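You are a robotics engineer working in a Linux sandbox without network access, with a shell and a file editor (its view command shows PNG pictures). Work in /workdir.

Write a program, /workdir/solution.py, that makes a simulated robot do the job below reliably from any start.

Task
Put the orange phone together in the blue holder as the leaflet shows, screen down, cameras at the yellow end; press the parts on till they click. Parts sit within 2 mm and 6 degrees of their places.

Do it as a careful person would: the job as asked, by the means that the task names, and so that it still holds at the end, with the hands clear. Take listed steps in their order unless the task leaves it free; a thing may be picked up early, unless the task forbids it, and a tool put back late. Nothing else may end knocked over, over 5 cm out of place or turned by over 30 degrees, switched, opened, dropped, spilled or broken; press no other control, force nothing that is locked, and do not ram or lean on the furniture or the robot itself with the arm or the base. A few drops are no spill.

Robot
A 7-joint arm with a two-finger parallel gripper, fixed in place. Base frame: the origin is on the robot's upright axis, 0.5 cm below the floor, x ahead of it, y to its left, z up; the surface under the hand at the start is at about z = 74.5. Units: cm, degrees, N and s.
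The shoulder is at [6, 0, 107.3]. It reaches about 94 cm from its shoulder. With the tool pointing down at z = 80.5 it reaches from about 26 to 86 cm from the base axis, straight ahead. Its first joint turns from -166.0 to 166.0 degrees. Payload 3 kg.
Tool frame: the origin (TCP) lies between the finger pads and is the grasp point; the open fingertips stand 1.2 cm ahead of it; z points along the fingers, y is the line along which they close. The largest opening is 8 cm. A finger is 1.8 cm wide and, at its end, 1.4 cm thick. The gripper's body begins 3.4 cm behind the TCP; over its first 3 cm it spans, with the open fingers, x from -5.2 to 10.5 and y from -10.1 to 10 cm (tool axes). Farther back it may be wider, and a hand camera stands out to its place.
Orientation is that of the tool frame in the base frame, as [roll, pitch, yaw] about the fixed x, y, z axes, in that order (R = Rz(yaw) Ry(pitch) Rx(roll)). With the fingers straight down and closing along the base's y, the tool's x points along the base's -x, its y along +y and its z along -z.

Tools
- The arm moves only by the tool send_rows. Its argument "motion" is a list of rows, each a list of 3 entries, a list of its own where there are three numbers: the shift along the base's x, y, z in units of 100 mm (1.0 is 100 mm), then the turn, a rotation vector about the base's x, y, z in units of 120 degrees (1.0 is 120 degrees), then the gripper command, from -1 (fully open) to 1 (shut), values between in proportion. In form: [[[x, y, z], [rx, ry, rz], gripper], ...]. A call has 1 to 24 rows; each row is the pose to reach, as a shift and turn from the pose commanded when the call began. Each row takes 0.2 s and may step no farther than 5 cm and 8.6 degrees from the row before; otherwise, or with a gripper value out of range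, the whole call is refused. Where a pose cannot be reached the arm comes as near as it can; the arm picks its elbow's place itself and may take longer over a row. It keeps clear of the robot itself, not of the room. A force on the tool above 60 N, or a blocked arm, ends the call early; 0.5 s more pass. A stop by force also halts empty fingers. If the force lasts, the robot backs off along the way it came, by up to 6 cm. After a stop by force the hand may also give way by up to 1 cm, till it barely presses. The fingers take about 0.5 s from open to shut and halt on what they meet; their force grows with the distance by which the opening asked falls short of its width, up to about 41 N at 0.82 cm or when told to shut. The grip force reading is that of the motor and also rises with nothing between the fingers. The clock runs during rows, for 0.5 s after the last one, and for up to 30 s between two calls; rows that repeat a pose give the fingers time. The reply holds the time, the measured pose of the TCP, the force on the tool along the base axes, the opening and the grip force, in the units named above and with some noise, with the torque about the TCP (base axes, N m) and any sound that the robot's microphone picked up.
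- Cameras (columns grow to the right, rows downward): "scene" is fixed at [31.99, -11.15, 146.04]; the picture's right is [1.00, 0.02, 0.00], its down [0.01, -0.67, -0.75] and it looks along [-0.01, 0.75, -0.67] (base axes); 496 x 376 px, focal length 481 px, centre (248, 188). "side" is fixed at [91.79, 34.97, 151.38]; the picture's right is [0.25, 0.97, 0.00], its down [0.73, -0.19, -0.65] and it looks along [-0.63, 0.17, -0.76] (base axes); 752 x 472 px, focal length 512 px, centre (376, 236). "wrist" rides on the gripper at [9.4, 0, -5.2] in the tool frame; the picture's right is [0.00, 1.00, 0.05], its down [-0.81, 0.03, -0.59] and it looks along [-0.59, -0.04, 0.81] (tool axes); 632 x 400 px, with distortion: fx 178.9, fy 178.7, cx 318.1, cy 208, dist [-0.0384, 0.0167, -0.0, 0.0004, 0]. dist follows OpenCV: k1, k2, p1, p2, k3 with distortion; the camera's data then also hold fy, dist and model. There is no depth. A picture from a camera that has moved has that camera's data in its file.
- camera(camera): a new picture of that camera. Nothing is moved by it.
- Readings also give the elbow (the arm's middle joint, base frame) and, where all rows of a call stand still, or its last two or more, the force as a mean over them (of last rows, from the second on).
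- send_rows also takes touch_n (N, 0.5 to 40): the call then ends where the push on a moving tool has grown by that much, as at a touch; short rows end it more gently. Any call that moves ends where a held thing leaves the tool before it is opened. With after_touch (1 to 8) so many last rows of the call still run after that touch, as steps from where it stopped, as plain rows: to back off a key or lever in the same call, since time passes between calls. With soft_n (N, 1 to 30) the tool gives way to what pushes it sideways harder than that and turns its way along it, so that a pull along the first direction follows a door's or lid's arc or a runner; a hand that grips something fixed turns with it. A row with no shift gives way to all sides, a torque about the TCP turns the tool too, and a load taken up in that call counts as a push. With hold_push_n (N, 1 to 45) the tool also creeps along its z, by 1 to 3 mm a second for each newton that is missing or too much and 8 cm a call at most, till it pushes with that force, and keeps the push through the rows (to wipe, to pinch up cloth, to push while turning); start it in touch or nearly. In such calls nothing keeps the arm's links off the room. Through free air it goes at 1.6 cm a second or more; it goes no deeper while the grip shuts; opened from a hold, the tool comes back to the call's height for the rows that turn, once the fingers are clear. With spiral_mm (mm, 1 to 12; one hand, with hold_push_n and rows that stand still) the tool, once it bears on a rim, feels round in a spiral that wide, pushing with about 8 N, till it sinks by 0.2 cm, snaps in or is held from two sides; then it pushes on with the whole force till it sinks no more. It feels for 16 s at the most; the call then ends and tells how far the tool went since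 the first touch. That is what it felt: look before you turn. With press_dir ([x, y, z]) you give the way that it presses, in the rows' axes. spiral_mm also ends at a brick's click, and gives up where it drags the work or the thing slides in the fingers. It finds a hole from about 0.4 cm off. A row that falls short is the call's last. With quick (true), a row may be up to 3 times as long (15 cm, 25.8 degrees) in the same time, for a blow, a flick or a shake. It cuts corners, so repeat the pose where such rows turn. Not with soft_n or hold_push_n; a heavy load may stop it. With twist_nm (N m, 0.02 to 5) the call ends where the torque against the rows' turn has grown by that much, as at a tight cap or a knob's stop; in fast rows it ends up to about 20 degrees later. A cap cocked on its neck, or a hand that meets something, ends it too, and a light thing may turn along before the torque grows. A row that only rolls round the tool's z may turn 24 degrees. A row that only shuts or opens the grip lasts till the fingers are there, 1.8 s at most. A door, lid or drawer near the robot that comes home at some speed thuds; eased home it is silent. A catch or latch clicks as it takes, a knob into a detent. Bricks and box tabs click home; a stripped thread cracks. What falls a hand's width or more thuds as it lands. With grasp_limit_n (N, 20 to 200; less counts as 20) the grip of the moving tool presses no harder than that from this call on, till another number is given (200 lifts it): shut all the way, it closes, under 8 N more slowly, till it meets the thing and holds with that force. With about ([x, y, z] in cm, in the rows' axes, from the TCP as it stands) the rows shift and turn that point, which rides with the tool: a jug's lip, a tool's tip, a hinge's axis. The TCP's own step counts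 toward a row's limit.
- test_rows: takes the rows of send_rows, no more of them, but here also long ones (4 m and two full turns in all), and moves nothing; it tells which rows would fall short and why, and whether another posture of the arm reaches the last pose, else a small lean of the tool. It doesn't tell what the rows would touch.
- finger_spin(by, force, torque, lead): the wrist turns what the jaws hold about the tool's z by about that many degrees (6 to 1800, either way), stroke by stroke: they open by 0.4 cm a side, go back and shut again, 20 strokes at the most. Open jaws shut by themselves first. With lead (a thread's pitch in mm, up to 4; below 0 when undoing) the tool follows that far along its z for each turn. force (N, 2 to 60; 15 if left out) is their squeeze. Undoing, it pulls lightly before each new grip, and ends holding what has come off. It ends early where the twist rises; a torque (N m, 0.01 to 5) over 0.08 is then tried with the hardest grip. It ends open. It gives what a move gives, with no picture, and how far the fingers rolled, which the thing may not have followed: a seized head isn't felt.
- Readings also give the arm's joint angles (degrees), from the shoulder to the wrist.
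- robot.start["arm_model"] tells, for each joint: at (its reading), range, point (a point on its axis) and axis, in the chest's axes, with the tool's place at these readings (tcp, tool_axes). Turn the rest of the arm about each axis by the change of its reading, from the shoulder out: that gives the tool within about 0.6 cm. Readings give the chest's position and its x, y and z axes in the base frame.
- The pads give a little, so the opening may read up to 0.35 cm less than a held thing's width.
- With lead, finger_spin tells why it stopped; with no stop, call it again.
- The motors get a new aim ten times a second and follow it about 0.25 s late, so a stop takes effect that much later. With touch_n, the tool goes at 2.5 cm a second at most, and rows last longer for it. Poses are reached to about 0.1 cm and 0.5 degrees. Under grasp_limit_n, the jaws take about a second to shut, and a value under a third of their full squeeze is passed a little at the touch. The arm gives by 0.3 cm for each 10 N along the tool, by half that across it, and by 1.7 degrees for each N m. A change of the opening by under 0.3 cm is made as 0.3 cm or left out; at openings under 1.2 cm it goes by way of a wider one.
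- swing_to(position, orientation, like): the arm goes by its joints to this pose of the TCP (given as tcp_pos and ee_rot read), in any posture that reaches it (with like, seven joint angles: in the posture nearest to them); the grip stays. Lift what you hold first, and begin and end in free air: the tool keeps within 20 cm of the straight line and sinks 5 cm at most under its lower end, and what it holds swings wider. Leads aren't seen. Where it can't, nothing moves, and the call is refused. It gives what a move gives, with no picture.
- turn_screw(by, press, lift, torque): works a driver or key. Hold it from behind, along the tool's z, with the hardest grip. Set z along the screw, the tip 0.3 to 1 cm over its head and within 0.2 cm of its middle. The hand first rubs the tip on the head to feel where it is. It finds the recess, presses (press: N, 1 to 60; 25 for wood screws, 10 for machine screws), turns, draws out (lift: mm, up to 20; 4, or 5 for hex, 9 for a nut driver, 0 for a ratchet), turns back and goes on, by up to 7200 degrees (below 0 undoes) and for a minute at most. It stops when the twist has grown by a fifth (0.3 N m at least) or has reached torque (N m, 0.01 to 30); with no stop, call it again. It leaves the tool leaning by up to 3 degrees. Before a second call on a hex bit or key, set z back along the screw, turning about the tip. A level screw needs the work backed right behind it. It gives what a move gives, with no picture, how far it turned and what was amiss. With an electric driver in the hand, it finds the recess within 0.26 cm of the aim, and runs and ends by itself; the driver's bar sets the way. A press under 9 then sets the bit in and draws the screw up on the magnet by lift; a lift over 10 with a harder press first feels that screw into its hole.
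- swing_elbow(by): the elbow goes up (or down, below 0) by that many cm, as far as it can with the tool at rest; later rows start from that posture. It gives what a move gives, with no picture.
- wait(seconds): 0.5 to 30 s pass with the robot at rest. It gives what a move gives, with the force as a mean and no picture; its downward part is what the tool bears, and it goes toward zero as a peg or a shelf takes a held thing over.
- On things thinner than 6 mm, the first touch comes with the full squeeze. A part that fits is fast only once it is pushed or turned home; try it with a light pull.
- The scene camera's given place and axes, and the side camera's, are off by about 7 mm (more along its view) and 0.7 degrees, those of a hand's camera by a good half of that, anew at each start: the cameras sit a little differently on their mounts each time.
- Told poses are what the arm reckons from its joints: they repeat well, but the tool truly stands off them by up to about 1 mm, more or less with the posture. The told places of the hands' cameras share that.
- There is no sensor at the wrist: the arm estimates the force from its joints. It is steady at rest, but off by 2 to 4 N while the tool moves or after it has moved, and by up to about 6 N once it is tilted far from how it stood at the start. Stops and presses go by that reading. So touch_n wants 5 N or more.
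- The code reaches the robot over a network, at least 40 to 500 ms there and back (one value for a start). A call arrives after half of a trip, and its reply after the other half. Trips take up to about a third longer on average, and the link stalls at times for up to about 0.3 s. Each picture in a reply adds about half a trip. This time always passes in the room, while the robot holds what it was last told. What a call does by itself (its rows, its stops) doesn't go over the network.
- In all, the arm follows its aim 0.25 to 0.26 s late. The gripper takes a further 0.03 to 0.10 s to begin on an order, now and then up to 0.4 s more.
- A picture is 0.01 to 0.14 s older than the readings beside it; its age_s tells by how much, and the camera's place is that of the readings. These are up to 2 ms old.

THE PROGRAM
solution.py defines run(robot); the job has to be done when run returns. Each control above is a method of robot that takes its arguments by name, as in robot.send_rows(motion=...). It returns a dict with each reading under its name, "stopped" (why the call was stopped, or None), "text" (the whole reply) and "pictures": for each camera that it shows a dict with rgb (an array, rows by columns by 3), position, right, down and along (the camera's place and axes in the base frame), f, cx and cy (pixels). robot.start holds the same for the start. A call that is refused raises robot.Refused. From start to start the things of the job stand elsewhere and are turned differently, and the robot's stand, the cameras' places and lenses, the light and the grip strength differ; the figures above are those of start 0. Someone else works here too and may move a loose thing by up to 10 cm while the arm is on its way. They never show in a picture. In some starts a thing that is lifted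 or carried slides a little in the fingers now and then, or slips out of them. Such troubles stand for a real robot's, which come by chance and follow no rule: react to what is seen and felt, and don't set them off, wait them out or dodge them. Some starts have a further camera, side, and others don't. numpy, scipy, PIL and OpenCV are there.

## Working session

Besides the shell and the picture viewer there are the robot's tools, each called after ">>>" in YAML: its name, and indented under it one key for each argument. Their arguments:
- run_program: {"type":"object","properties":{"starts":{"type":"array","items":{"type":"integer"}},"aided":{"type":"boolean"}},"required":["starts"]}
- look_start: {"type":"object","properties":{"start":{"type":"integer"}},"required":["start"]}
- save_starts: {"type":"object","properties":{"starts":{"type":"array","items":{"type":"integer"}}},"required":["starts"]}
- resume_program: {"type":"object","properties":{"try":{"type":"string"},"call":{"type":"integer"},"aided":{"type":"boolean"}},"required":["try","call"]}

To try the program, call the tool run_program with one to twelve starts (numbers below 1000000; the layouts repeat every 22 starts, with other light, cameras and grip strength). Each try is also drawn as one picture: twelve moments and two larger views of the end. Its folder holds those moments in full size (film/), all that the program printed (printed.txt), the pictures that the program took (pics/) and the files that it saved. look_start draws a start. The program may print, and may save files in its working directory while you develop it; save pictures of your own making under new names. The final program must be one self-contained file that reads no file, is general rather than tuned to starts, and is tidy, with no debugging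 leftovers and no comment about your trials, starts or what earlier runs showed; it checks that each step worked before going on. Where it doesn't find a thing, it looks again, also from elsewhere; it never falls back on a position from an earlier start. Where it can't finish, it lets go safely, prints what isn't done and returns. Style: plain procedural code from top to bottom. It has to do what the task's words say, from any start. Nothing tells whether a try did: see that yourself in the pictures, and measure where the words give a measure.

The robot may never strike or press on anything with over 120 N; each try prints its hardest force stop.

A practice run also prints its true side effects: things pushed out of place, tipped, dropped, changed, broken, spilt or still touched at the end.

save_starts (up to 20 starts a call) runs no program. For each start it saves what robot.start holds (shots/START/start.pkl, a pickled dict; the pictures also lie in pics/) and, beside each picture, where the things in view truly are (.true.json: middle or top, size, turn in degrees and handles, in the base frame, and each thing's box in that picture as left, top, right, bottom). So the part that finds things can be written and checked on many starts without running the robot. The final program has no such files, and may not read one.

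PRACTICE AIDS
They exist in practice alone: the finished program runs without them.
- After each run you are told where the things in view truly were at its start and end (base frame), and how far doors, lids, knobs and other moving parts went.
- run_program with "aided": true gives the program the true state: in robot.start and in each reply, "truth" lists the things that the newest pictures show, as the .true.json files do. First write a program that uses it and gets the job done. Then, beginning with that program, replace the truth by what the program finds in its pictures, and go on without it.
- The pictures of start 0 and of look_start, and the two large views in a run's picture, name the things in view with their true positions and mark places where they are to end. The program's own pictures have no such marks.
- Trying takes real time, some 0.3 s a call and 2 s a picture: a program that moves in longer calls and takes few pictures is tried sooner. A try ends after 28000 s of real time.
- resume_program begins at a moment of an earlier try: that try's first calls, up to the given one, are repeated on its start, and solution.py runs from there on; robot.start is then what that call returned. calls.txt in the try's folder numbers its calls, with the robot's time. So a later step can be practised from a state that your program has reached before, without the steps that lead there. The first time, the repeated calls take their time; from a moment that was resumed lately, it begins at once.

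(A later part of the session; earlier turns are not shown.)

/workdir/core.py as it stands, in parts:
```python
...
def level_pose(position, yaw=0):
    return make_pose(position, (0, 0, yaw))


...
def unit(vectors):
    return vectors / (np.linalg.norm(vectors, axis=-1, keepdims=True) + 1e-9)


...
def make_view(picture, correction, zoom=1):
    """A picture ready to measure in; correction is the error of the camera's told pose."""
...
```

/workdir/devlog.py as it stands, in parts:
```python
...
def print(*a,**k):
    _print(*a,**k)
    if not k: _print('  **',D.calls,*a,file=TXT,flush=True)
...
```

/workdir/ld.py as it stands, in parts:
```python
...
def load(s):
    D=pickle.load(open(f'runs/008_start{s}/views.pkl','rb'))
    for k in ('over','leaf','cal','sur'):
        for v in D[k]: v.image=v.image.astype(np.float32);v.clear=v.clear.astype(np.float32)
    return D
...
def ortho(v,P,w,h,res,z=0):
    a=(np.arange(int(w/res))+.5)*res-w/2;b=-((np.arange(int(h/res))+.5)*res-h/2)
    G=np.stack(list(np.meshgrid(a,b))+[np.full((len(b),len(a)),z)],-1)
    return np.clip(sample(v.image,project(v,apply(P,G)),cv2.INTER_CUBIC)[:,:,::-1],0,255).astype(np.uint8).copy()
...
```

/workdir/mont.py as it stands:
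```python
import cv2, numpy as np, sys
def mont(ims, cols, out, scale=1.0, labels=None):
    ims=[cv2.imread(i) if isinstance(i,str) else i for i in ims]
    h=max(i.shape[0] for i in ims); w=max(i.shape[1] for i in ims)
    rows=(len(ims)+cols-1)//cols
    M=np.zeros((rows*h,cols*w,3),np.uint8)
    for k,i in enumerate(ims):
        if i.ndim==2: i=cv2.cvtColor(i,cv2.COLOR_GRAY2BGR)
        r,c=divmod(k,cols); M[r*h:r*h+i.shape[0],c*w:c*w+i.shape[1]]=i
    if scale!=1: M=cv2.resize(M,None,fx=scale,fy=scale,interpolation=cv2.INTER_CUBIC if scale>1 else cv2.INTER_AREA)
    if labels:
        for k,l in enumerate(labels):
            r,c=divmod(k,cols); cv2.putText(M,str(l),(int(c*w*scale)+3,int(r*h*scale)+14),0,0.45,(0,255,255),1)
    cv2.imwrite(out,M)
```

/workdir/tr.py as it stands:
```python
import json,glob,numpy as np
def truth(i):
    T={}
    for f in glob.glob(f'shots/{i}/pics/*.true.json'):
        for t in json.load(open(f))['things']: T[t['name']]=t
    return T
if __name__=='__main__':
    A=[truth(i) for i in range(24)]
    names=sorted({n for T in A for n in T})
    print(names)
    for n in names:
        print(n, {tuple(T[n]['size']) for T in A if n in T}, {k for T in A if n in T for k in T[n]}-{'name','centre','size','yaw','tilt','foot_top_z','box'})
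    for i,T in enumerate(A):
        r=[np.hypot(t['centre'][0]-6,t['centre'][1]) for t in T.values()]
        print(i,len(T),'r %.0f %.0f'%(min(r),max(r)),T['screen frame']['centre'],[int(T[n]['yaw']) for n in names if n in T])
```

```bash
cd /workdir && sed -n 1,330p solution.py
```

```text
"""Put the orange phone together in the blue holder, in the order of the leaflet.

Lengths are in cm, angles in degrees, forces in N. A pose is a 4 x 4 matrix.
"""
from collections import namedtuple
from functools import lru_cache
from itertools import product
from types import SimpleNamespace

import cv2
import numpy as np
from scipy import fft, ndimage
from scipy.optimize import least_squares
from scipy.spatial.transform import Rotation

# ---------------------------------------------------------------------------
# What the things look like
# ---------------------------------------------------------------------------
# A drawing is a list of level patches at nominal size, painted in order; the first is the
# outline. x runs across the phone, y toward its camera end, z up from the part's underside.
# A patch with a wall is the top of a block that high. Only sharp patches are used to measure.

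Patch = namedtuple("Patch", "x y width length radius z colour wall sharp", defaults=(0, True))

BLACK, DARK, GREY, STEEL, WHITE = ((v, v, v) for v in (25, 50, 100, 140, 205))
GREEN, BLUE, NAVY = (50, 105, 60), (40, 70, 135), (25, 30, 75)
GOLD, YELLOW, AMBER = (190, 155, 70), (205, 175, 25), (200, 135, 20)
ORANGE, RUST, COPPER, RED = (205, 100, 25), (164, 80, 20), (190, 115, 65), (185, 45, 35)


def disc(x, y, diameter, z, colour, wall=0, sharp=True):
    return Patch(x, y, diameter, diameter, diameter / 2, z, colour, wall, sharp)


def socket(x, y, width, length):
    """A socket of the main board: bright rim, dark floor and gold contact."""
    return [Patch(x, y, width + 0.3, length + 0.3, 0, 0.3, STEEL, sharp=False),
            Patch(x, y, width + 0.1, length + 0.1, 0, 0.24, DARK, sharp=False),
            Patch(x, y, 0.58 * width, 0.16, 0, 0.24, GOLD)]


SHELL_HOLES = (Patch(-0.99, 5.52, 3.0, 1.45, 0.3, 1.15, DARK), disc(0, 2.55, 1.0, 1.15, GREY))

DRAWINGS = {
    "holder": (
        Patch(0, 0, 8.7, 17.8, 0.8, -1.5, BLUE, 0.6, False),
        Patch(0, 8.25, 7.6, 0.9, 0.2, -1.5, YELLOW, sharp=False),
        disc(-4.78, 0, 0.76, -1.78, WHITE),
        disc(4.78, 0, 0.76, -1.78, WHITE),
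        Patch(0, 0, 4.48, 12.8, 0.3, 0, DARK),
        Patch(0, 7.2, 4.0, 0.7, 0, 0.5, YELLOW, sharp=False)),
    "screen frame": (
        Patch(0, 0, 6.0, 13.6, 0.9, 0.4, DARK, 0.4, False),
        Patch(0, 0, 5.65, 13.15, 0.8, 0.4, STEEL, sharp=False),
        Patch(0, -1.08, 5.5, 6.1, 0, 0.6, DARK, sharp=False),
        Patch(0, -1.08, 5.65, 4.2, 0, 0.4, STEEL, sharp=False),
        Patch(0, -1.08, 5.2, 5.8, 0, 0.4, GREY, sharp=False),
        Patch(-1.65, -1.08, 1.515, 5.225, 0, 0.4, WHITE),
        Patch(1.65, -1.08, 1.515, 5.225, 0, 0.4, WHITE),
        Patch(0, -1.08, 1.17, 5.86, 0, 0.4, DARK),
        Patch(-0.95, 3.94, 1.8, 1.92, 0.2, 0.4, COPPER),
        disc(1.055, 5.66, 0.43, 0.4, DARK)),
    "charge board": (
        Patch(0, 0, 5.4, 2.2, 0.5, 0.24, BLUE, 0.24),
        disc(-1.525, -0.27, 1.5, 0.34, STEEL),
        disc(-1.525, -0.27, 1.3, 0.34, BLUE),
        Patch(1.56, -0.28, 1.9, 1.7, 0, 0.34, STEEL, sharp=False),
        Patch(1.56, -0.28, 1.7, 1.5, 0, 0.34, BLUE, sharp=False),
        Patch(0, 0.65, 1.4, 0.65, 0, 0.3, NAVY, sharp=False),
        Patch(0, 0.65, 0.72, 0.16, 0, 0.24, GOLD),
        Patch(0, -0.77, 0.85, 0.65, 0, 0.57, STEEL, sharp=False)),
    "main board": (
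        Patch(0, 0, 5.4, 4.4, 0.5, 0.24, GREEN, 0.24),
        *socket(-1.72, 1.22, 1.3, 1.3), *socket(-0.15, 1.22, 1.1, 1.1),
        *socket(1.68, 1.22, 1.5, 0.9), *socket(-1.11, -0.5, 2.4, 1.4),
        *socket(1.415, -0.5, 1.6, 1.4),
        Patch(0, -1.8, 1.45, 0.7, 0, 0.3, BLACK, sharp=False),
        Patch(0, -1.8, 0.72, 0.16, 0, 0.24, GOLD)),
    "flex strip": (
        Patch(0, 0, 1.1, 6.0, 0, 0.06, AMBER),
        *[Patch(0, y, 1.2, 0.53, 0, 0.72, STEEL, 0.3) for y in (-3.58, 3.58)],
        *[Patch(0, y, 1.1, 0.42, 0, 0.72, AMBER) for y in (-3.15, 3.15)]),
    "earpiece": (
        Patch(0, 0, 1.5, 0.9, 0, 0.42, BLACK, 0.42),
        Patch(0, 0, 1.22, 0.58, 0.24, 0.44, WHITE),
        Patch(0, 0, 0.9, 0.36, 0, 0.44, STEEL, sharp=False)),
    "memory module": (
        Patch(0, 0, 1.6, 1.4, 0, 0.36, STEEL, 0.36),
        *[Patch(x, y, 0.11, 0.3, 0, 0.36, BLACK) for x in (-0.4, 0, 0.4) for y in (-0.3, 0.3)]),
    "heat spreader": (
        Patch(0, 0, 2.4, 1.4, 0, 0.3, COPPER, 0.3),),
    "small camera": (
        Patch(0, 0, 1.1, 1.1, 0, 0.42, STEEL, 0.42, False),
        Patch(0, 0, 1.0, 1.0, 0.1, 0.46, GOLD),
        disc(0, 0, 0.68, 0.58, BLACK, 0.12),
        disc(0, 0, 0.45, 0.6, NAVY, sharp=False)),
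    "large camera": (
        Patch(0, 0, 1.3, 1.3, 0, 0.42, STEEL, 0.42, False),
        Patch(0, 0, 1.2, 1.2, 0.15, 0.46, DARK),
        disc(0, 0, 0.6, 0.6, NAVY)),
    "loudspeaker": (
        Patch(0, 0, 1.6, 1.4, 0, 0.48, WHITE, 0.48),
        Patch(0, 0, 1.24, 1.04, 0.31, 0.5, DARK),
        Patch(0, 0, 0.81, 0.62, 0.28, 0.52, STEEL)),
    "vibration motor": (
        disc(0, 0, 1.2, 0.42, STEEL, 0.42, False),
        disc(0, 0, 0.9, 0.45, RED)),
    "battery": (
        Patch(0, 0, 5.16, 5.76, 0, 0.56, YELLOW, 0.56),
        Patch(0, -0.085, 5.16, 5.16, 0, 0.56, WHITE),
        *[Patch(*mark, 0, 0.56, STEEL, sharp=False) for mark in (
            (0.3, -2.1, 0.85, 0.7), (1.55, -1.92, 0.8, 0.8), (0, 0.58, 2.4, 0.3),
            (-1.85, 0.58, 0.7, 0.4), (-1.45, 2.2, 1.4, 0.2), (1.35, 2.2, 1.4, 0.2))]),
    "charging coil": (
        Patch(0, 0, 5.56, 4.0, 0.1, 0.44, BLACK),
        disc(0, 0, 3.52, 0.45, COPPER),
        disc(0, 0, 1.45, 0.45, BLACK)),
    "back shell": (
        Patch(0, 0, 6.0, 13.6, 0.9, 1.15, RUST, 1.0),
        Patch(0, 0, 5.94, 13.54, 0.87, 1.15, ORANGE), *SHELL_HOLES),
    "fingerprint reader": (
        disc(0, 0, 1.4, 0.36, STEEL, 0.2, False),
        disc(0, 0, 0.9, 0.15, BLACK, 0.15),
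        disc(0, 0, 1.12, 0.38, BLACK)),
    "lens cover": (
        Patch(0, 0, 3.5, 2.0, 0.5, 0.38, BLACK, 0.22),
        *[disc(x, 0, d, 0.41, colour) for x in (-0.785, 0.785)
          for d, colour in ((1.02, STEEL), (0.83, NAVY))]),
}
HOLDER_LUGS = (*[Patch(x, y, 0.6, 1.3, 0, 0.5, BLUE) for x in (-3.4, 3.4) for y in (-5, 5)],
                *[Patch(x, 0, 1.4, 1.6, 0, -1.75, BLUE) for x in (-4.8, 4.8)],
                Patch(0, -7.2, 4.0, 0.7, 0, 0.5, BLUE))

# ---------------------------------------------------------------------------
# How they go together
# ---------------------------------------------------------------------------
# The parts in the order of the leaflet, at nominal size.
#   seat     its place in the phone
#   period   the turn after which it is the same again
#   grip     y and z of the fingertips on it; they always close across the phone
#   lift     how far above the seat it is let go, so that the fingers don't jolt its neighbours
#   presses  x, y and z of the spots at which it is pressed home, and the opening for that
#   catch    whether it clicks; the others just lie in their seats

Part = namedtuple("Part", "seat period grip lift presses catch", defaults=(True,))

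PARTS = {
    "screen frame": Part((0, 0, 0), 360, (-0.6, 0), 0, [(0, -0.6, 0.4, 0)], False),
    "charge board": Part((0, -5.35, 0.4), 360, (0, -0.1), 0.24, [(0, 0, 0.34, 1.5)]),
    "main board": Part((0, 4.25, 0.4), 360, (-1.0, -0.1), 0.2, [(0, 0, 0.38, 0)]),
    "flex strip": Part((0, -1.1, 0.4), 180, (3.5, 0.42), 0,
                       [(0, -3.6, 0.7, 0), (0, 3.6, 0.7, 0)], False),
    "earpiece": Part((1.68, 5.47, 0.64), 180, (0, 0.12), 0.18, [(0, 0, 0.46, 0)]),
    "memory module": Part((1.415, 3.75, 0.64), 180, (0.2, 0.1), 0.4, [(0, 0.1, 0.4, 0)]),
    "heat spreader": Part((-1.11, 3.75, 0.64), 180, (0.2, 0.03), 0.44, [(0, 0.3, 0.33, 0)]),
    "large camera": Part((-1.72, 5.47, 0.64), 90, (0.1, 0.13), 0.18, [(-0.1, 0, 0.6, 0)]),
    "small camera": Part((-0.15, 5.47, 0.64), 90, (0.1, 0.16), 0.47, [(0.4, 0, 0.6, 0)]),
    "loudspeaker": Part((1.56, -5.63, 0.64), 180, (-0.4, 0.2), 0.17, [(0.3, -0.15, 0.52, 0)]),
    "vibration motor": Part((-1.525, -5.62, 0.64), 1, (-0.4, 0.16), 0.21, [(-0.35, -0.2, 0.45, 0)]),
    "battery": Part((0, -1.1, 0.5), 360, (0, 0.08), 0,        # the strip's plugs come first
                    [(0, -3.65, 0.63, 0), (0, 3.65, 0.63, 0), (0, 0, 0.56, 0)]),
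    "charging coil": Part((0, -1.1, 0.75), 180, (0, 0.04), 0, [(0, 0, 0.44, 0)]),
    "back shell": Part((0, 0, 0.3), 360, (-0.6, 0.2), 0, [(0, 0, 1.15, 0)]),
    "fingerprint reader": Part((0, 2.53, 1.33), 1, (0, 0.12), 0, [(0, 0, 0.42, 0)]),
    "lens cover": Part((-0.97, 5.52, 1.33), 180, (0, 0.12), 0, [(0, 0, 0.44, 0)]),
}

# The ways in which a part can lie, each as the turn that takes it there.
UPRIGHT, UPSIDE_DOWN = FLAT_WAYS = (0, 0, 0), (180, 0, 0)
WAYS_UP = (*FLAT_WAYS, (90, 0, 0), (0, 90, 0), (-90, 0, 0), (0, -90, 0))

# ---------------------------------------------------------------------------
# The robot and the workplace
# ---------------------------------------------------------------------------

TIP = 1.2                   # the fingertips stand this far ahead of the tool's origin
FINGER_HALF_WIDTH = 0.9
FULL_OPENING = 8.0
SHUT = -1.0                 # the width for which the fingers, with the room they leave, are shut
FINGER_STEPS = ((-0.1, 1.5, 1.3), (0, 2.5, -0.4), (0, 5, -1.4))    # from y, to y, as far as z
LONGEST_FOCUS = 210         # in pixels

HAND_CORNERS = np.array([(x, side * y, z) for side in (-1, 1) for x, y, z in (
    (0.9, 5.4, TIP), (-0.9, 5.4, TIP), (2.2, 10.1, -3.4), (-2.2, 10.1, -3.4),
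    (-5.2, 3, -3.4), (11.5, 2.5, -3.4), (13.5, 2.5, -6))])
HAND_BODY = np.array([*product(range(-2, 3), range(-10, 11), [-3.2]),
                      *product((-5.4, -4.2, -3), range(-2, 3), [-4.1]),
                      *product(range(3, 13), range(-2, 3), [-4.9]),
                      *product([-6], range(-4, 5), range(-28, -11))])
HAND_LENGTH, WRIST_OFFSET = 21.0, 8.8
ARM_SPAN = (30, 71.0)       # from shoulder to wrist, short of fully bent and fully stretched
WRIST_RANGE = (-112, 202)
TWISTED = 70                # the turn of the upper arm from which the elbow drifts to a side
ROLLING_LEAN = 27           # as far as the hand can lean toward its camera over the table
LEAFLET_HALF_WIDTH = 27
SURE = 0.6                  # the confidence from which a close look counts as having found a part
LIKELY = 0.45               # the same where nothing better is to be seen
PLAIN_DOUBT = 0.15          # taken off it for the plain faces, which other things resemble
TRUE_ENOUGH, NEAR_ENOUGH_TO_NUDGE = (0.16, 3.5), (0.6, 15)      # shift and turn from the seat
FIRM_PUSH, LIGHT_PUSH = 48, 28
CAUGHT = 25                 # the force at which the hand counts as caught on something
TABLE_HEIGHT = 74.3         # roughly; the true height is felt
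PAD_ABOVE_TABLE = 2.24      # the holder's pad
POSTS_ABOVE_TABLE = 1.55    # the posts on which the parts are laid out

NOT_FOUND = "it was not found"
HEMMED_IN = "the fingers met something beside it"


class Trouble(Exception):
    """A step did not work."""


# ---------------------------------------------------------------------------
# Geometry
# ---------------------------------------------------------------------------

def make_pose(position=(0, 0, 0), turn=(0, 0, 0)):
    """The pose at this position, turned by this rotation vector."""
    pose = np.eye(4)
    pose[:3, :3] = Rotation.from_rotvec(np.radians(turn)).as_matrix()
    pose[:3, 3] = position
    return pose


def level_pose(position, yaw=0):
    return make_pose(position, (0, 0, yaw))


def raised(pose, height):
    return make_pose((0, 0, height)) @ pose


def apply(pose, points):
    return np.asarray(points, float) @ pose[:3, :3].T + pose[:3, 3]


def relative(base, pose):
    return np.linalg.inv(base) @ pose


def distance(pose, other):
    return np.linalg.norm(pose[:3, 3] - other[:3, 3])


def turn_between(start, end):
    return np.degrees(Rotation.from_matrix(end[:3, :3] @ start[:3, :3].T).as_rotvec())


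def yaw_of(pose):
    return np.degrees(np.arctan2(pose[1, 0], pose[0, 0]))


def tilt_of(pose):
    return np.degrees(np.arccos(min(1, abs(pose[2, 2]))))


def wrap(angle, period=360):
    return (angle + period / 2) % period - period / 2


def direction(yaw):
    return np.array([np.cos(np.radians(yaw)), np.sin(np.radians(yaw)), 0])


def unit(vectors):
    return vectors / (np.linalg.norm(vectors, axis=-1, keepdims=True) + 1e-9)


def first(items):
    return items[0]


# ---------------------------------------------------------------------------
# Finding and measuring things in pictures
# ---------------------------------------------------------------------------

def camera_pose(picture):
    pose = make_pose(picture["position"])
    axes = np.column_stack([picture[key] for key in ("right", "down", "along")])
    pose[:3, :3] = Rotation.from_matrix(axes).as_matrix()
    return pose


def make_view(picture, correction, zoom=1):
    """A picture ready to measure in; correction is the error of the camera's told pose."""
    told = camera_pose(picture)
    image = cv2.resize(np.float32(picture["rgb"]), None, None, zoom, zoom, cv2.INTER_AREA)
    return SimpleNamespace(
        image=cv2.GaussianBlur(image, (0, 0), 0.6),
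        clear=np.ones(image.shape[:2], np.float32),
        unknown=np.ones(image.shape[:2], np.float32),
        told=told, pose=told @ correction,
        focal=zoom * np.array([picture["f"], picture.get("fy", picture["f"])]),
        centre=zoom * np.add([picture["cx"], picture["cy"]], 0.5) - 0.5,
        distortion=np.array(picture.get("dist", np.zeros(5)), float))


def project(view, points, camera=None):
    """The pixels of base-frame points; far outside the picture for those that can't be seen."""
    camera = view.pose if camera is None else camera
    local = (points - camera[:3, 3]) @ camera[:3, :3]
    x, y = (np.clip(local[..., i] / np.maximum(local[..., 2], 1e-3), -3, 3) for i in (0, 1))
    k1, k2, p1, p2, k3 = view.distortion
    corner = 1.7 * np.sum((view.centre / view.focal) ** 2)      # the lens model ends there
    r2 = np.minimum(x * x + y * y, corner)
    gain = 1 + r2 * (k1 + r2 * (k2 + r2 * k3))
    u = x * gain + 2 * p1 * x * y + p2 * (r2 + 2 * x * x)
    v = y * gain + 2 * p2 * x * y + p1 * (r2 + 2 * y * y)
    return np.stack([u, v], -1) * view.focal + view.centre


def rays(view, pixels):
    """The base-frame directions in which these pixels look."""
    flat = cv2.undistortPoints(((pixels - view.centre) / view.focal)[:, None], np.eye(3),
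                               view.distortion)[:, 0]
    return unit(np.column_stack([flat, np.ones(len(flat))]) @ view.pose[:3, :3].T)


def sample(image, pixels, method=cv2.INTER_LINEAR):
    return cv2.remap(image, np.float32(pixels), None, method)


def hide_box(view, pose, low, high):
    """Mark the pixels that a box covers as not to be used; in pieces, as the lens bends edges."""
    size = np.subtract(high, low) / (6, 6, 1)
    for x, y in product(range(6), repeat=2):
        corners = low + size * list(product((x, x + 1), (y, y + 1), (0, 1)))
        pixels = np.int32(np.round(project(view, apply(pose, corners))))
        cv2.fillConvexPoly(view.clear, cv2.convexHull(pixels), 0)
```

```bash
cd /workdir && cmp solution.py final_083.py && echo same; cat ld.py; echo ----; cat endm.py; echo ----; python endm.py end83.txt | head -60; ls runs/083_start5023 runs/083_start5023/film; ls runs/083_start5023/pics | wc -l; cat runs/083_start5023/printed.txt
```

```text
same
import pickle,numpy as np,cv2
from core import *
from mont import mont
from tr import truth
def load(s):
    D=pickle.load(open(f'runs/008_start{s}/views.pkl','rb'))
    for k in ('over','leaf','cal','sur'):
        for v in D[k]: v.image=v.image.astype(np.float32);v.clear=v.clear.astype(np.float32)
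    return D
def bgr(v): return np.clip(v.image[:,:,::-1],0,255).astype(np.uint8).copy()
def ortho(v,P,w,h,res,z=0):
    a=(np.arange(int(w/res))+.5)*res-w/2;b=-((np.arange(int(h/res))+.5)*res-h/2)
    G=np.stack(list(np.meshgrid(a,b))+[np.full((len(b),len(a)),z)],-1)
    return np.clip(sample(v.image,project(v,apply(P,G)),cv2.INTER_CUBIC)[:,:,::-1],0,255).astype(np.uint8).copy()
TN={'screen frame':'screen frame','charge board':'blue charge board','main board':'green main board','flex strip':'orange flex strip','earpiece':'black earpiece','memory module':'silver memory module','heat spreader':'copper heat spreader','small camera':'small gold camera','large camera':'large black camera','loudspeaker':'white loudspeaker','vibration motor':'round vibration motor','battery':'yellow-edged battery','charging coil':'charging coil','back shell':'orange back shell','fingerprint reader':'round fingerprint reader','lens cover':'lens cover'}
S8=(2,6,10,12,15,19,20,21)
----
from ld import *
import sys
for l in open(sys.argv[1]):
    h,*ps=l.strip().split('|');n,*f=map(float,h.split());F=level_pose(f[:3],f[3]);R=[]
    for p in ps:
        w=p.split();k=' '.join(w[:-4]);v=list(map(float,w[-4:]));name=[x for x in PARTS if x.startswith(k)][0]
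        R.append((name,apply(np.linalg.inv(F),v[:3]),wrap(v[3]-f[3],PARTS[name].period),np.array(PARTS[name].seat)))
    s=sum(r[1][:2]@r[3][:2] for r in R)/sum(r[3][:2]@r[3][:2] for r in R)
    e=[(10*np.linalg.norm((r[1]-s*r[3])[:2]),r[0]) for r in R];a=[(abs(r[2]),r[0]) for r in R]
    print(int(n),'listed',len(R)+1,'scale %.3f'%s,'worst %.1f mm %s'%max(e),'| %.0f deg %s'%max(a),'| z',' '.join('%.0f'%(10*r[1][2]/s) for r in R))
----
5016 listed 16 scale 1.059 worst 1.3 mm fingerprint reader | 1 deg heat spreader | z 3 1 2 5 4 4 5 5 4 5 3 5 4 11 10
5017 listed 16 scale 1.008 worst 0.7 mm fingerprint reader | 3 deg small camera | z 4 2 3 5 5 4 6 6 5 5 4 6 5 12 12
5019 listed 16 scale 0.927 worst 0.9 mm vibration motor | 2 deg memory module | z 3 1 2 4 4 3 5 5 4 4 3 5 4 11 11
5021 listed 16 scale 0.967 worst 1.1 mm memory module | 1 deg memory module | z 3 1 2 4 4 3 5 5 4 4 3 5 4 10 10
5023 listed 13 scale 1.064 worst 1.1 mm heat spreader | 5 deg heat spreader | z 3 1 2 4 4 5 5 3 5 4 11 10
5025 listed 16 scale 1.066 worst 1.2 mm lens cover | 1 deg small camera | z 4 2 3 5 5 5 6 6 5 6 4 6 5 11 11
5027 listed 13 scale 1.072 worst 1.0 mm charge board | 1 deg loudspeaker | z 4 2 3 5 4 6 5 4 6 5 11 11
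5030 listed 14 scale 0.949 worst 0.8 mm large camera | 1 deg memory module | z 3 1 2 4 4 3 5 4 3 5 4 11 11
5034 listed 16 scale 1.033 worst 0.9 mm flex strip | 1 deg memory module | z 4 2 3 5 5 4 6 6 5 6 4 6 5 12 12
5036 listed 14 scale 1.069 worst 0.5 mm flex strip | 1 deg lens cover | z 3 1 3 5 4 6 6 5 3 5 4 11 11
runs/083_start5023:
calls.txt
film
film.png
pics
printed.txt
solution.py

runs/083_start5023/film:
00_0s.png
01_38s.png
02_96s.png
03_147s.png
04_240s.png
05_331s.png
06_421s.png
07_578s.png
08_795s.png
09_979s.png
10_1147s.png
11_1326s.png
340
```

```bash
cd /workdir && head -c 3000 end83.txt; echo; tail -5 runs/083_start5023/calls.txt | cut -c1-300; ls runs/083_start5023/pics | tail -6; cat runs/083_start5023/pics/$(ls runs/083_start5023/pics | grep json | tail -1)
```

```text
5016 36.2 66.0 77.3 -37|flex 35.4 65.1 77.6 -36|main 38.9 69.7 77.4 -37|charge b 32.8 61.5 77.5 -37|ear 41.0 69.6 77.8 -37|mem 39.7 68.3 77.7 143|heat 37.6 69.9 77.7 144|large 38.2 71.8 77.8 -37|small 39.5 70.8 77.8 143|vib 31.3 62.2 77.7 -48|loud 33.9 60.3 77.8 -37|batt 35.5 65.1 77.6 -37|charging 35.5 65.1 77.8 -37|back 36.2 66.0 77.7 -36|lens 38.8 71.3 78.5 143|fing 37.7 68.2 78.4 -48
5017 65.3 21.8 75.8 -89|flex 64.2 21.8 76.2 92|main 69.6 21.9 76.0 -89|charge b 59.9 21.7 76.1 -89|ear 70.9 20.2 76.3 91|mem 69.1 20.4 76.3 92|heat 69.1 23.0 76.2 -89|large 70.8 23.6 76.4 91|small 70.8 22.0 76.4 88|vib 59.6 23.2 76.3 -60|loud 59.7 20.1 76.3 91|batt 64.2 21.8 76.2 -89|charging 64.2 21.8 76.4 -90|back 65.3 21.8 76.3 -89|lens 70.8 22.9 77.0 91|fing 67.8 21.8 77.0 -111
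5019 47.4 60.6 75.9 -51|flex 46.6 60.0 76.2 129|main 50.5 63.1 76.0 -51|charge b 43.5 57.5 76.1 -51|ear 52.3 62.6 76.3 129|mem 50.9 61.8 76.3 -53|heat 49.5 63.6 76.2 129|large 50.4 65.0 76.4 -51|small 51.3 63.9 76.4 -51|vib 42.5 58.5 76.3 -42|loud 44.2 56.2 76.3 127|batt 46.6 60.0 76.2 -52|charging 46.6 60.0 76.4 129|back 47.4 60.6 76.3 -51|lens 50.8 64.5 76.9 -51|fing 49.2 62.1 76.9 -44
5021 67.5 0.5 75.7 -101|flex 66.5 0.7 76.0 -100|main 71.6 -0.2 75.8 -100|charge b 62.4 1.5 75.9 -101|ear 72.4 -2.0 76.1 79|mem 70.9 -1.5 76.1 80|heat 71.3 0.9 76.0 -100|large 73.0 1.2 76.2 169|small 72.8 -0.3 76.2 169|vib 62.5 2.9 76.1 90|loud 61.9 0.0 76.1 -101|batt 66.5 0.7 76.0 -101|charging 66.5 0.7 76.2 80|back 67.5 0.5 76.1 -101|lens 72.9 0.5 76.7 80|fing 69.9 0.1 76.7 113
5023 37.0 60.2 77.4 -41|flex 36.2 59.3 77.7 -41|main 40.0 63.6 77.5 -41|charge b 33.3 55.9 77.6 -41|mem 40.8 62.2 77.8 -42|heat 38.8 63.9 77.8 134|large 39.5 65.8 77.9 -41|loud 34.3 54.6 77.9 -42|batt 36.3 59.3 77.7 -41|charging 36.3 59.3 77.9 139|back 37.0 60.2 77.8 -41|lens 40.1 65.3 78.6 138|fing 38.8 62.2 78.5 -51
5025 30.5 70.6 76.2 -38|flex 29.8 69.7 76.6 -38|main 33.4 74.2 76.4 -38|charge b 27.0 66.1 76.5 -38|ear 35.5 74.1 76.7 -38|mem 34.2 72.9 76.7 143|heat 32.1 74.5 76.7 -38|large 32.7 76.3 76.8 -38|small 34.0 75.3 76.8 -37|vib 25.6 66.9 76.7 -5|loud 28.2 64.9 76.8 142|batt 29.8 69.7 76.6 -38|charging 29.8 69.7 76.8 142|back 30.5 70.6 76.7 -38|lens 33.4 75.8 77.4 142|fing 32.2 72.7 77.4 159
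5027 56.7 39.0 76.4 -59|flex 55.7 38.4 76.8 -60|main 60.6 41.3 76.6 -59|charge b 51.7 36.1 76.7 -60|mem 60.9 39.8 76.9 -59|heat 59.5 42.1 76.8 121|large 60.8 43.6 77.0 120|loud 52.3 34.5 76.9 -58|batt 55.6 38.4 76.8 -59|charging 55.6 38.4 77.0 121|back 56.7 39.0 76.9 -59|lens 61.2 42.9 77.6 121|fing 59.0 40.4 77.6 67
5030 59.8 41.1 76.0 -55|flex 59.0 40.5 76.3 -55|main 63.1 43.4 76.1 -55|charge b 55.6 38.2 76.2 -55|ear 65.0 42.8 76.4 -55|mem 63.5 42.1 76.4 126|heat 62.1 44.0 76.3 -55|large 63.2 45.4 76.5 125|loud 56.3 36.9 76.4 125|batt 59.0 40.5 76.3 -55|charging 59.0 40.5 76.5 125|back 59.8 41.1 76.4 -55|lens 63.5 44.9 77.0 -54|fing 61.8 42.5 77.0 -43
5034 26.9 64.4 76.5 -33|flex 26.2 63.4 76.9 147|main 29.3 68.1 76.7 -33|charge 
868 1318.2 s send_rows
869 1319.6 s send_rows
870 1320.6 s send_rows
871 1325.2 s send_rows
872 1326.0 s send_rows
891_wrist.json
891_wrist.png
915_wrist.json
915_wrist.png
917_wrist.json
917_wrist.png
{"position": [35.53, 63.97, 87.05], "right": [-0.7979, 0.6021, -0.0301], "down": [0.513, 0.7043, 0.4906], "along": [0.3167, 0.3761, -0.8709], "f": 266.3, "cx": 326.5, "cy": 208.5, "fy": 266.5, "dist": [-0.0492, -0.0046, -0.0009, 0.0, 0], "model": "radial", "age_s": 0.07}
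```

```bash
cd /workdir && cat mont.py; cat > hid.py <<'E'
from ld import *
import json,glob,sys
from PIL import Image
F={}
for l in open('end83.txt'):
    n,*f=map(float,l.split('|')[0].split());F[int(n)]=level_pose(f[:3],f[3])
n=int(sys.argv[1]);P=F[n];out=[]
for j in sorted(glob.glob(f'runs/083_start{n}/pics/*_wrist.json'),key=lambda s:int(s.split('/')[-1].split('_')[0])):
    d=json.load(open(j))
    c=np.array(d['position']);t=P[:3,3]
    if np.linalg.norm(c-t)>19 or unit(t-c)@d['along']<0.8: continue
    v=make_view(dict(d,rgb=np.array(Image.open(j[:-4]+'png').convert('RGB'))),np.eye(4))
    im=ortho(v,P,8,16,0.08,0.5);cv2.putText(im,j.split('/')[-1].split('_')[0],(2,12),0,0.45,(0,255,255),1);out.append(im)
print(len(out))
while len(out)%16: out.append(out[0]*0)
cv2.imwrite(f'hid_{n}.png',np.vstack([np.hstack(out[i:i+16]) for i in range(0,len(out),16)]))
E
for n in 5023 5027 5030 5036; do python hid.py $n; done
```

```text
import cv2, numpy as np, sys
def mont(ims, cols, out, scale=1.0, labels=None):
    ims=[cv2.imread(i) if isinstance(i,str) else i for i in ims]
    h=max(i.shape[0] for i in ims); w=max(i.shape[1] for i in ims)
    rows=(len(ims)+cols-1)//cols
    M=np.zeros((rows*h,cols*w,3),np.uint8)
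    for k,i in enumerate(ims):
        if i.ndim==2: i=cv2.cvtColor(i,cv2.COLOR_GRAY2BGR)
        r,c=divmod(k,cols); M[r*h:r*h+i.shape[0],c*w:c*w+i.shape[1]]=i
    if scale!=1: M=cv2.resize(M,None,fx=scale,fy=scale,interpolation=cv2.INTER_CUBIC if scale>1 else cv2.INTER_AREA)
    if labels:
        for k,l in enumerate(labels):
            r,c=divmod(k,cols); cv2.putText(M,str(l),(int(c*w*scale)+3,int(r*h*scale)+14),0,0.45,(0,255,255),1)
    cv2.imwrite(out,M)
58
60
71
53
```

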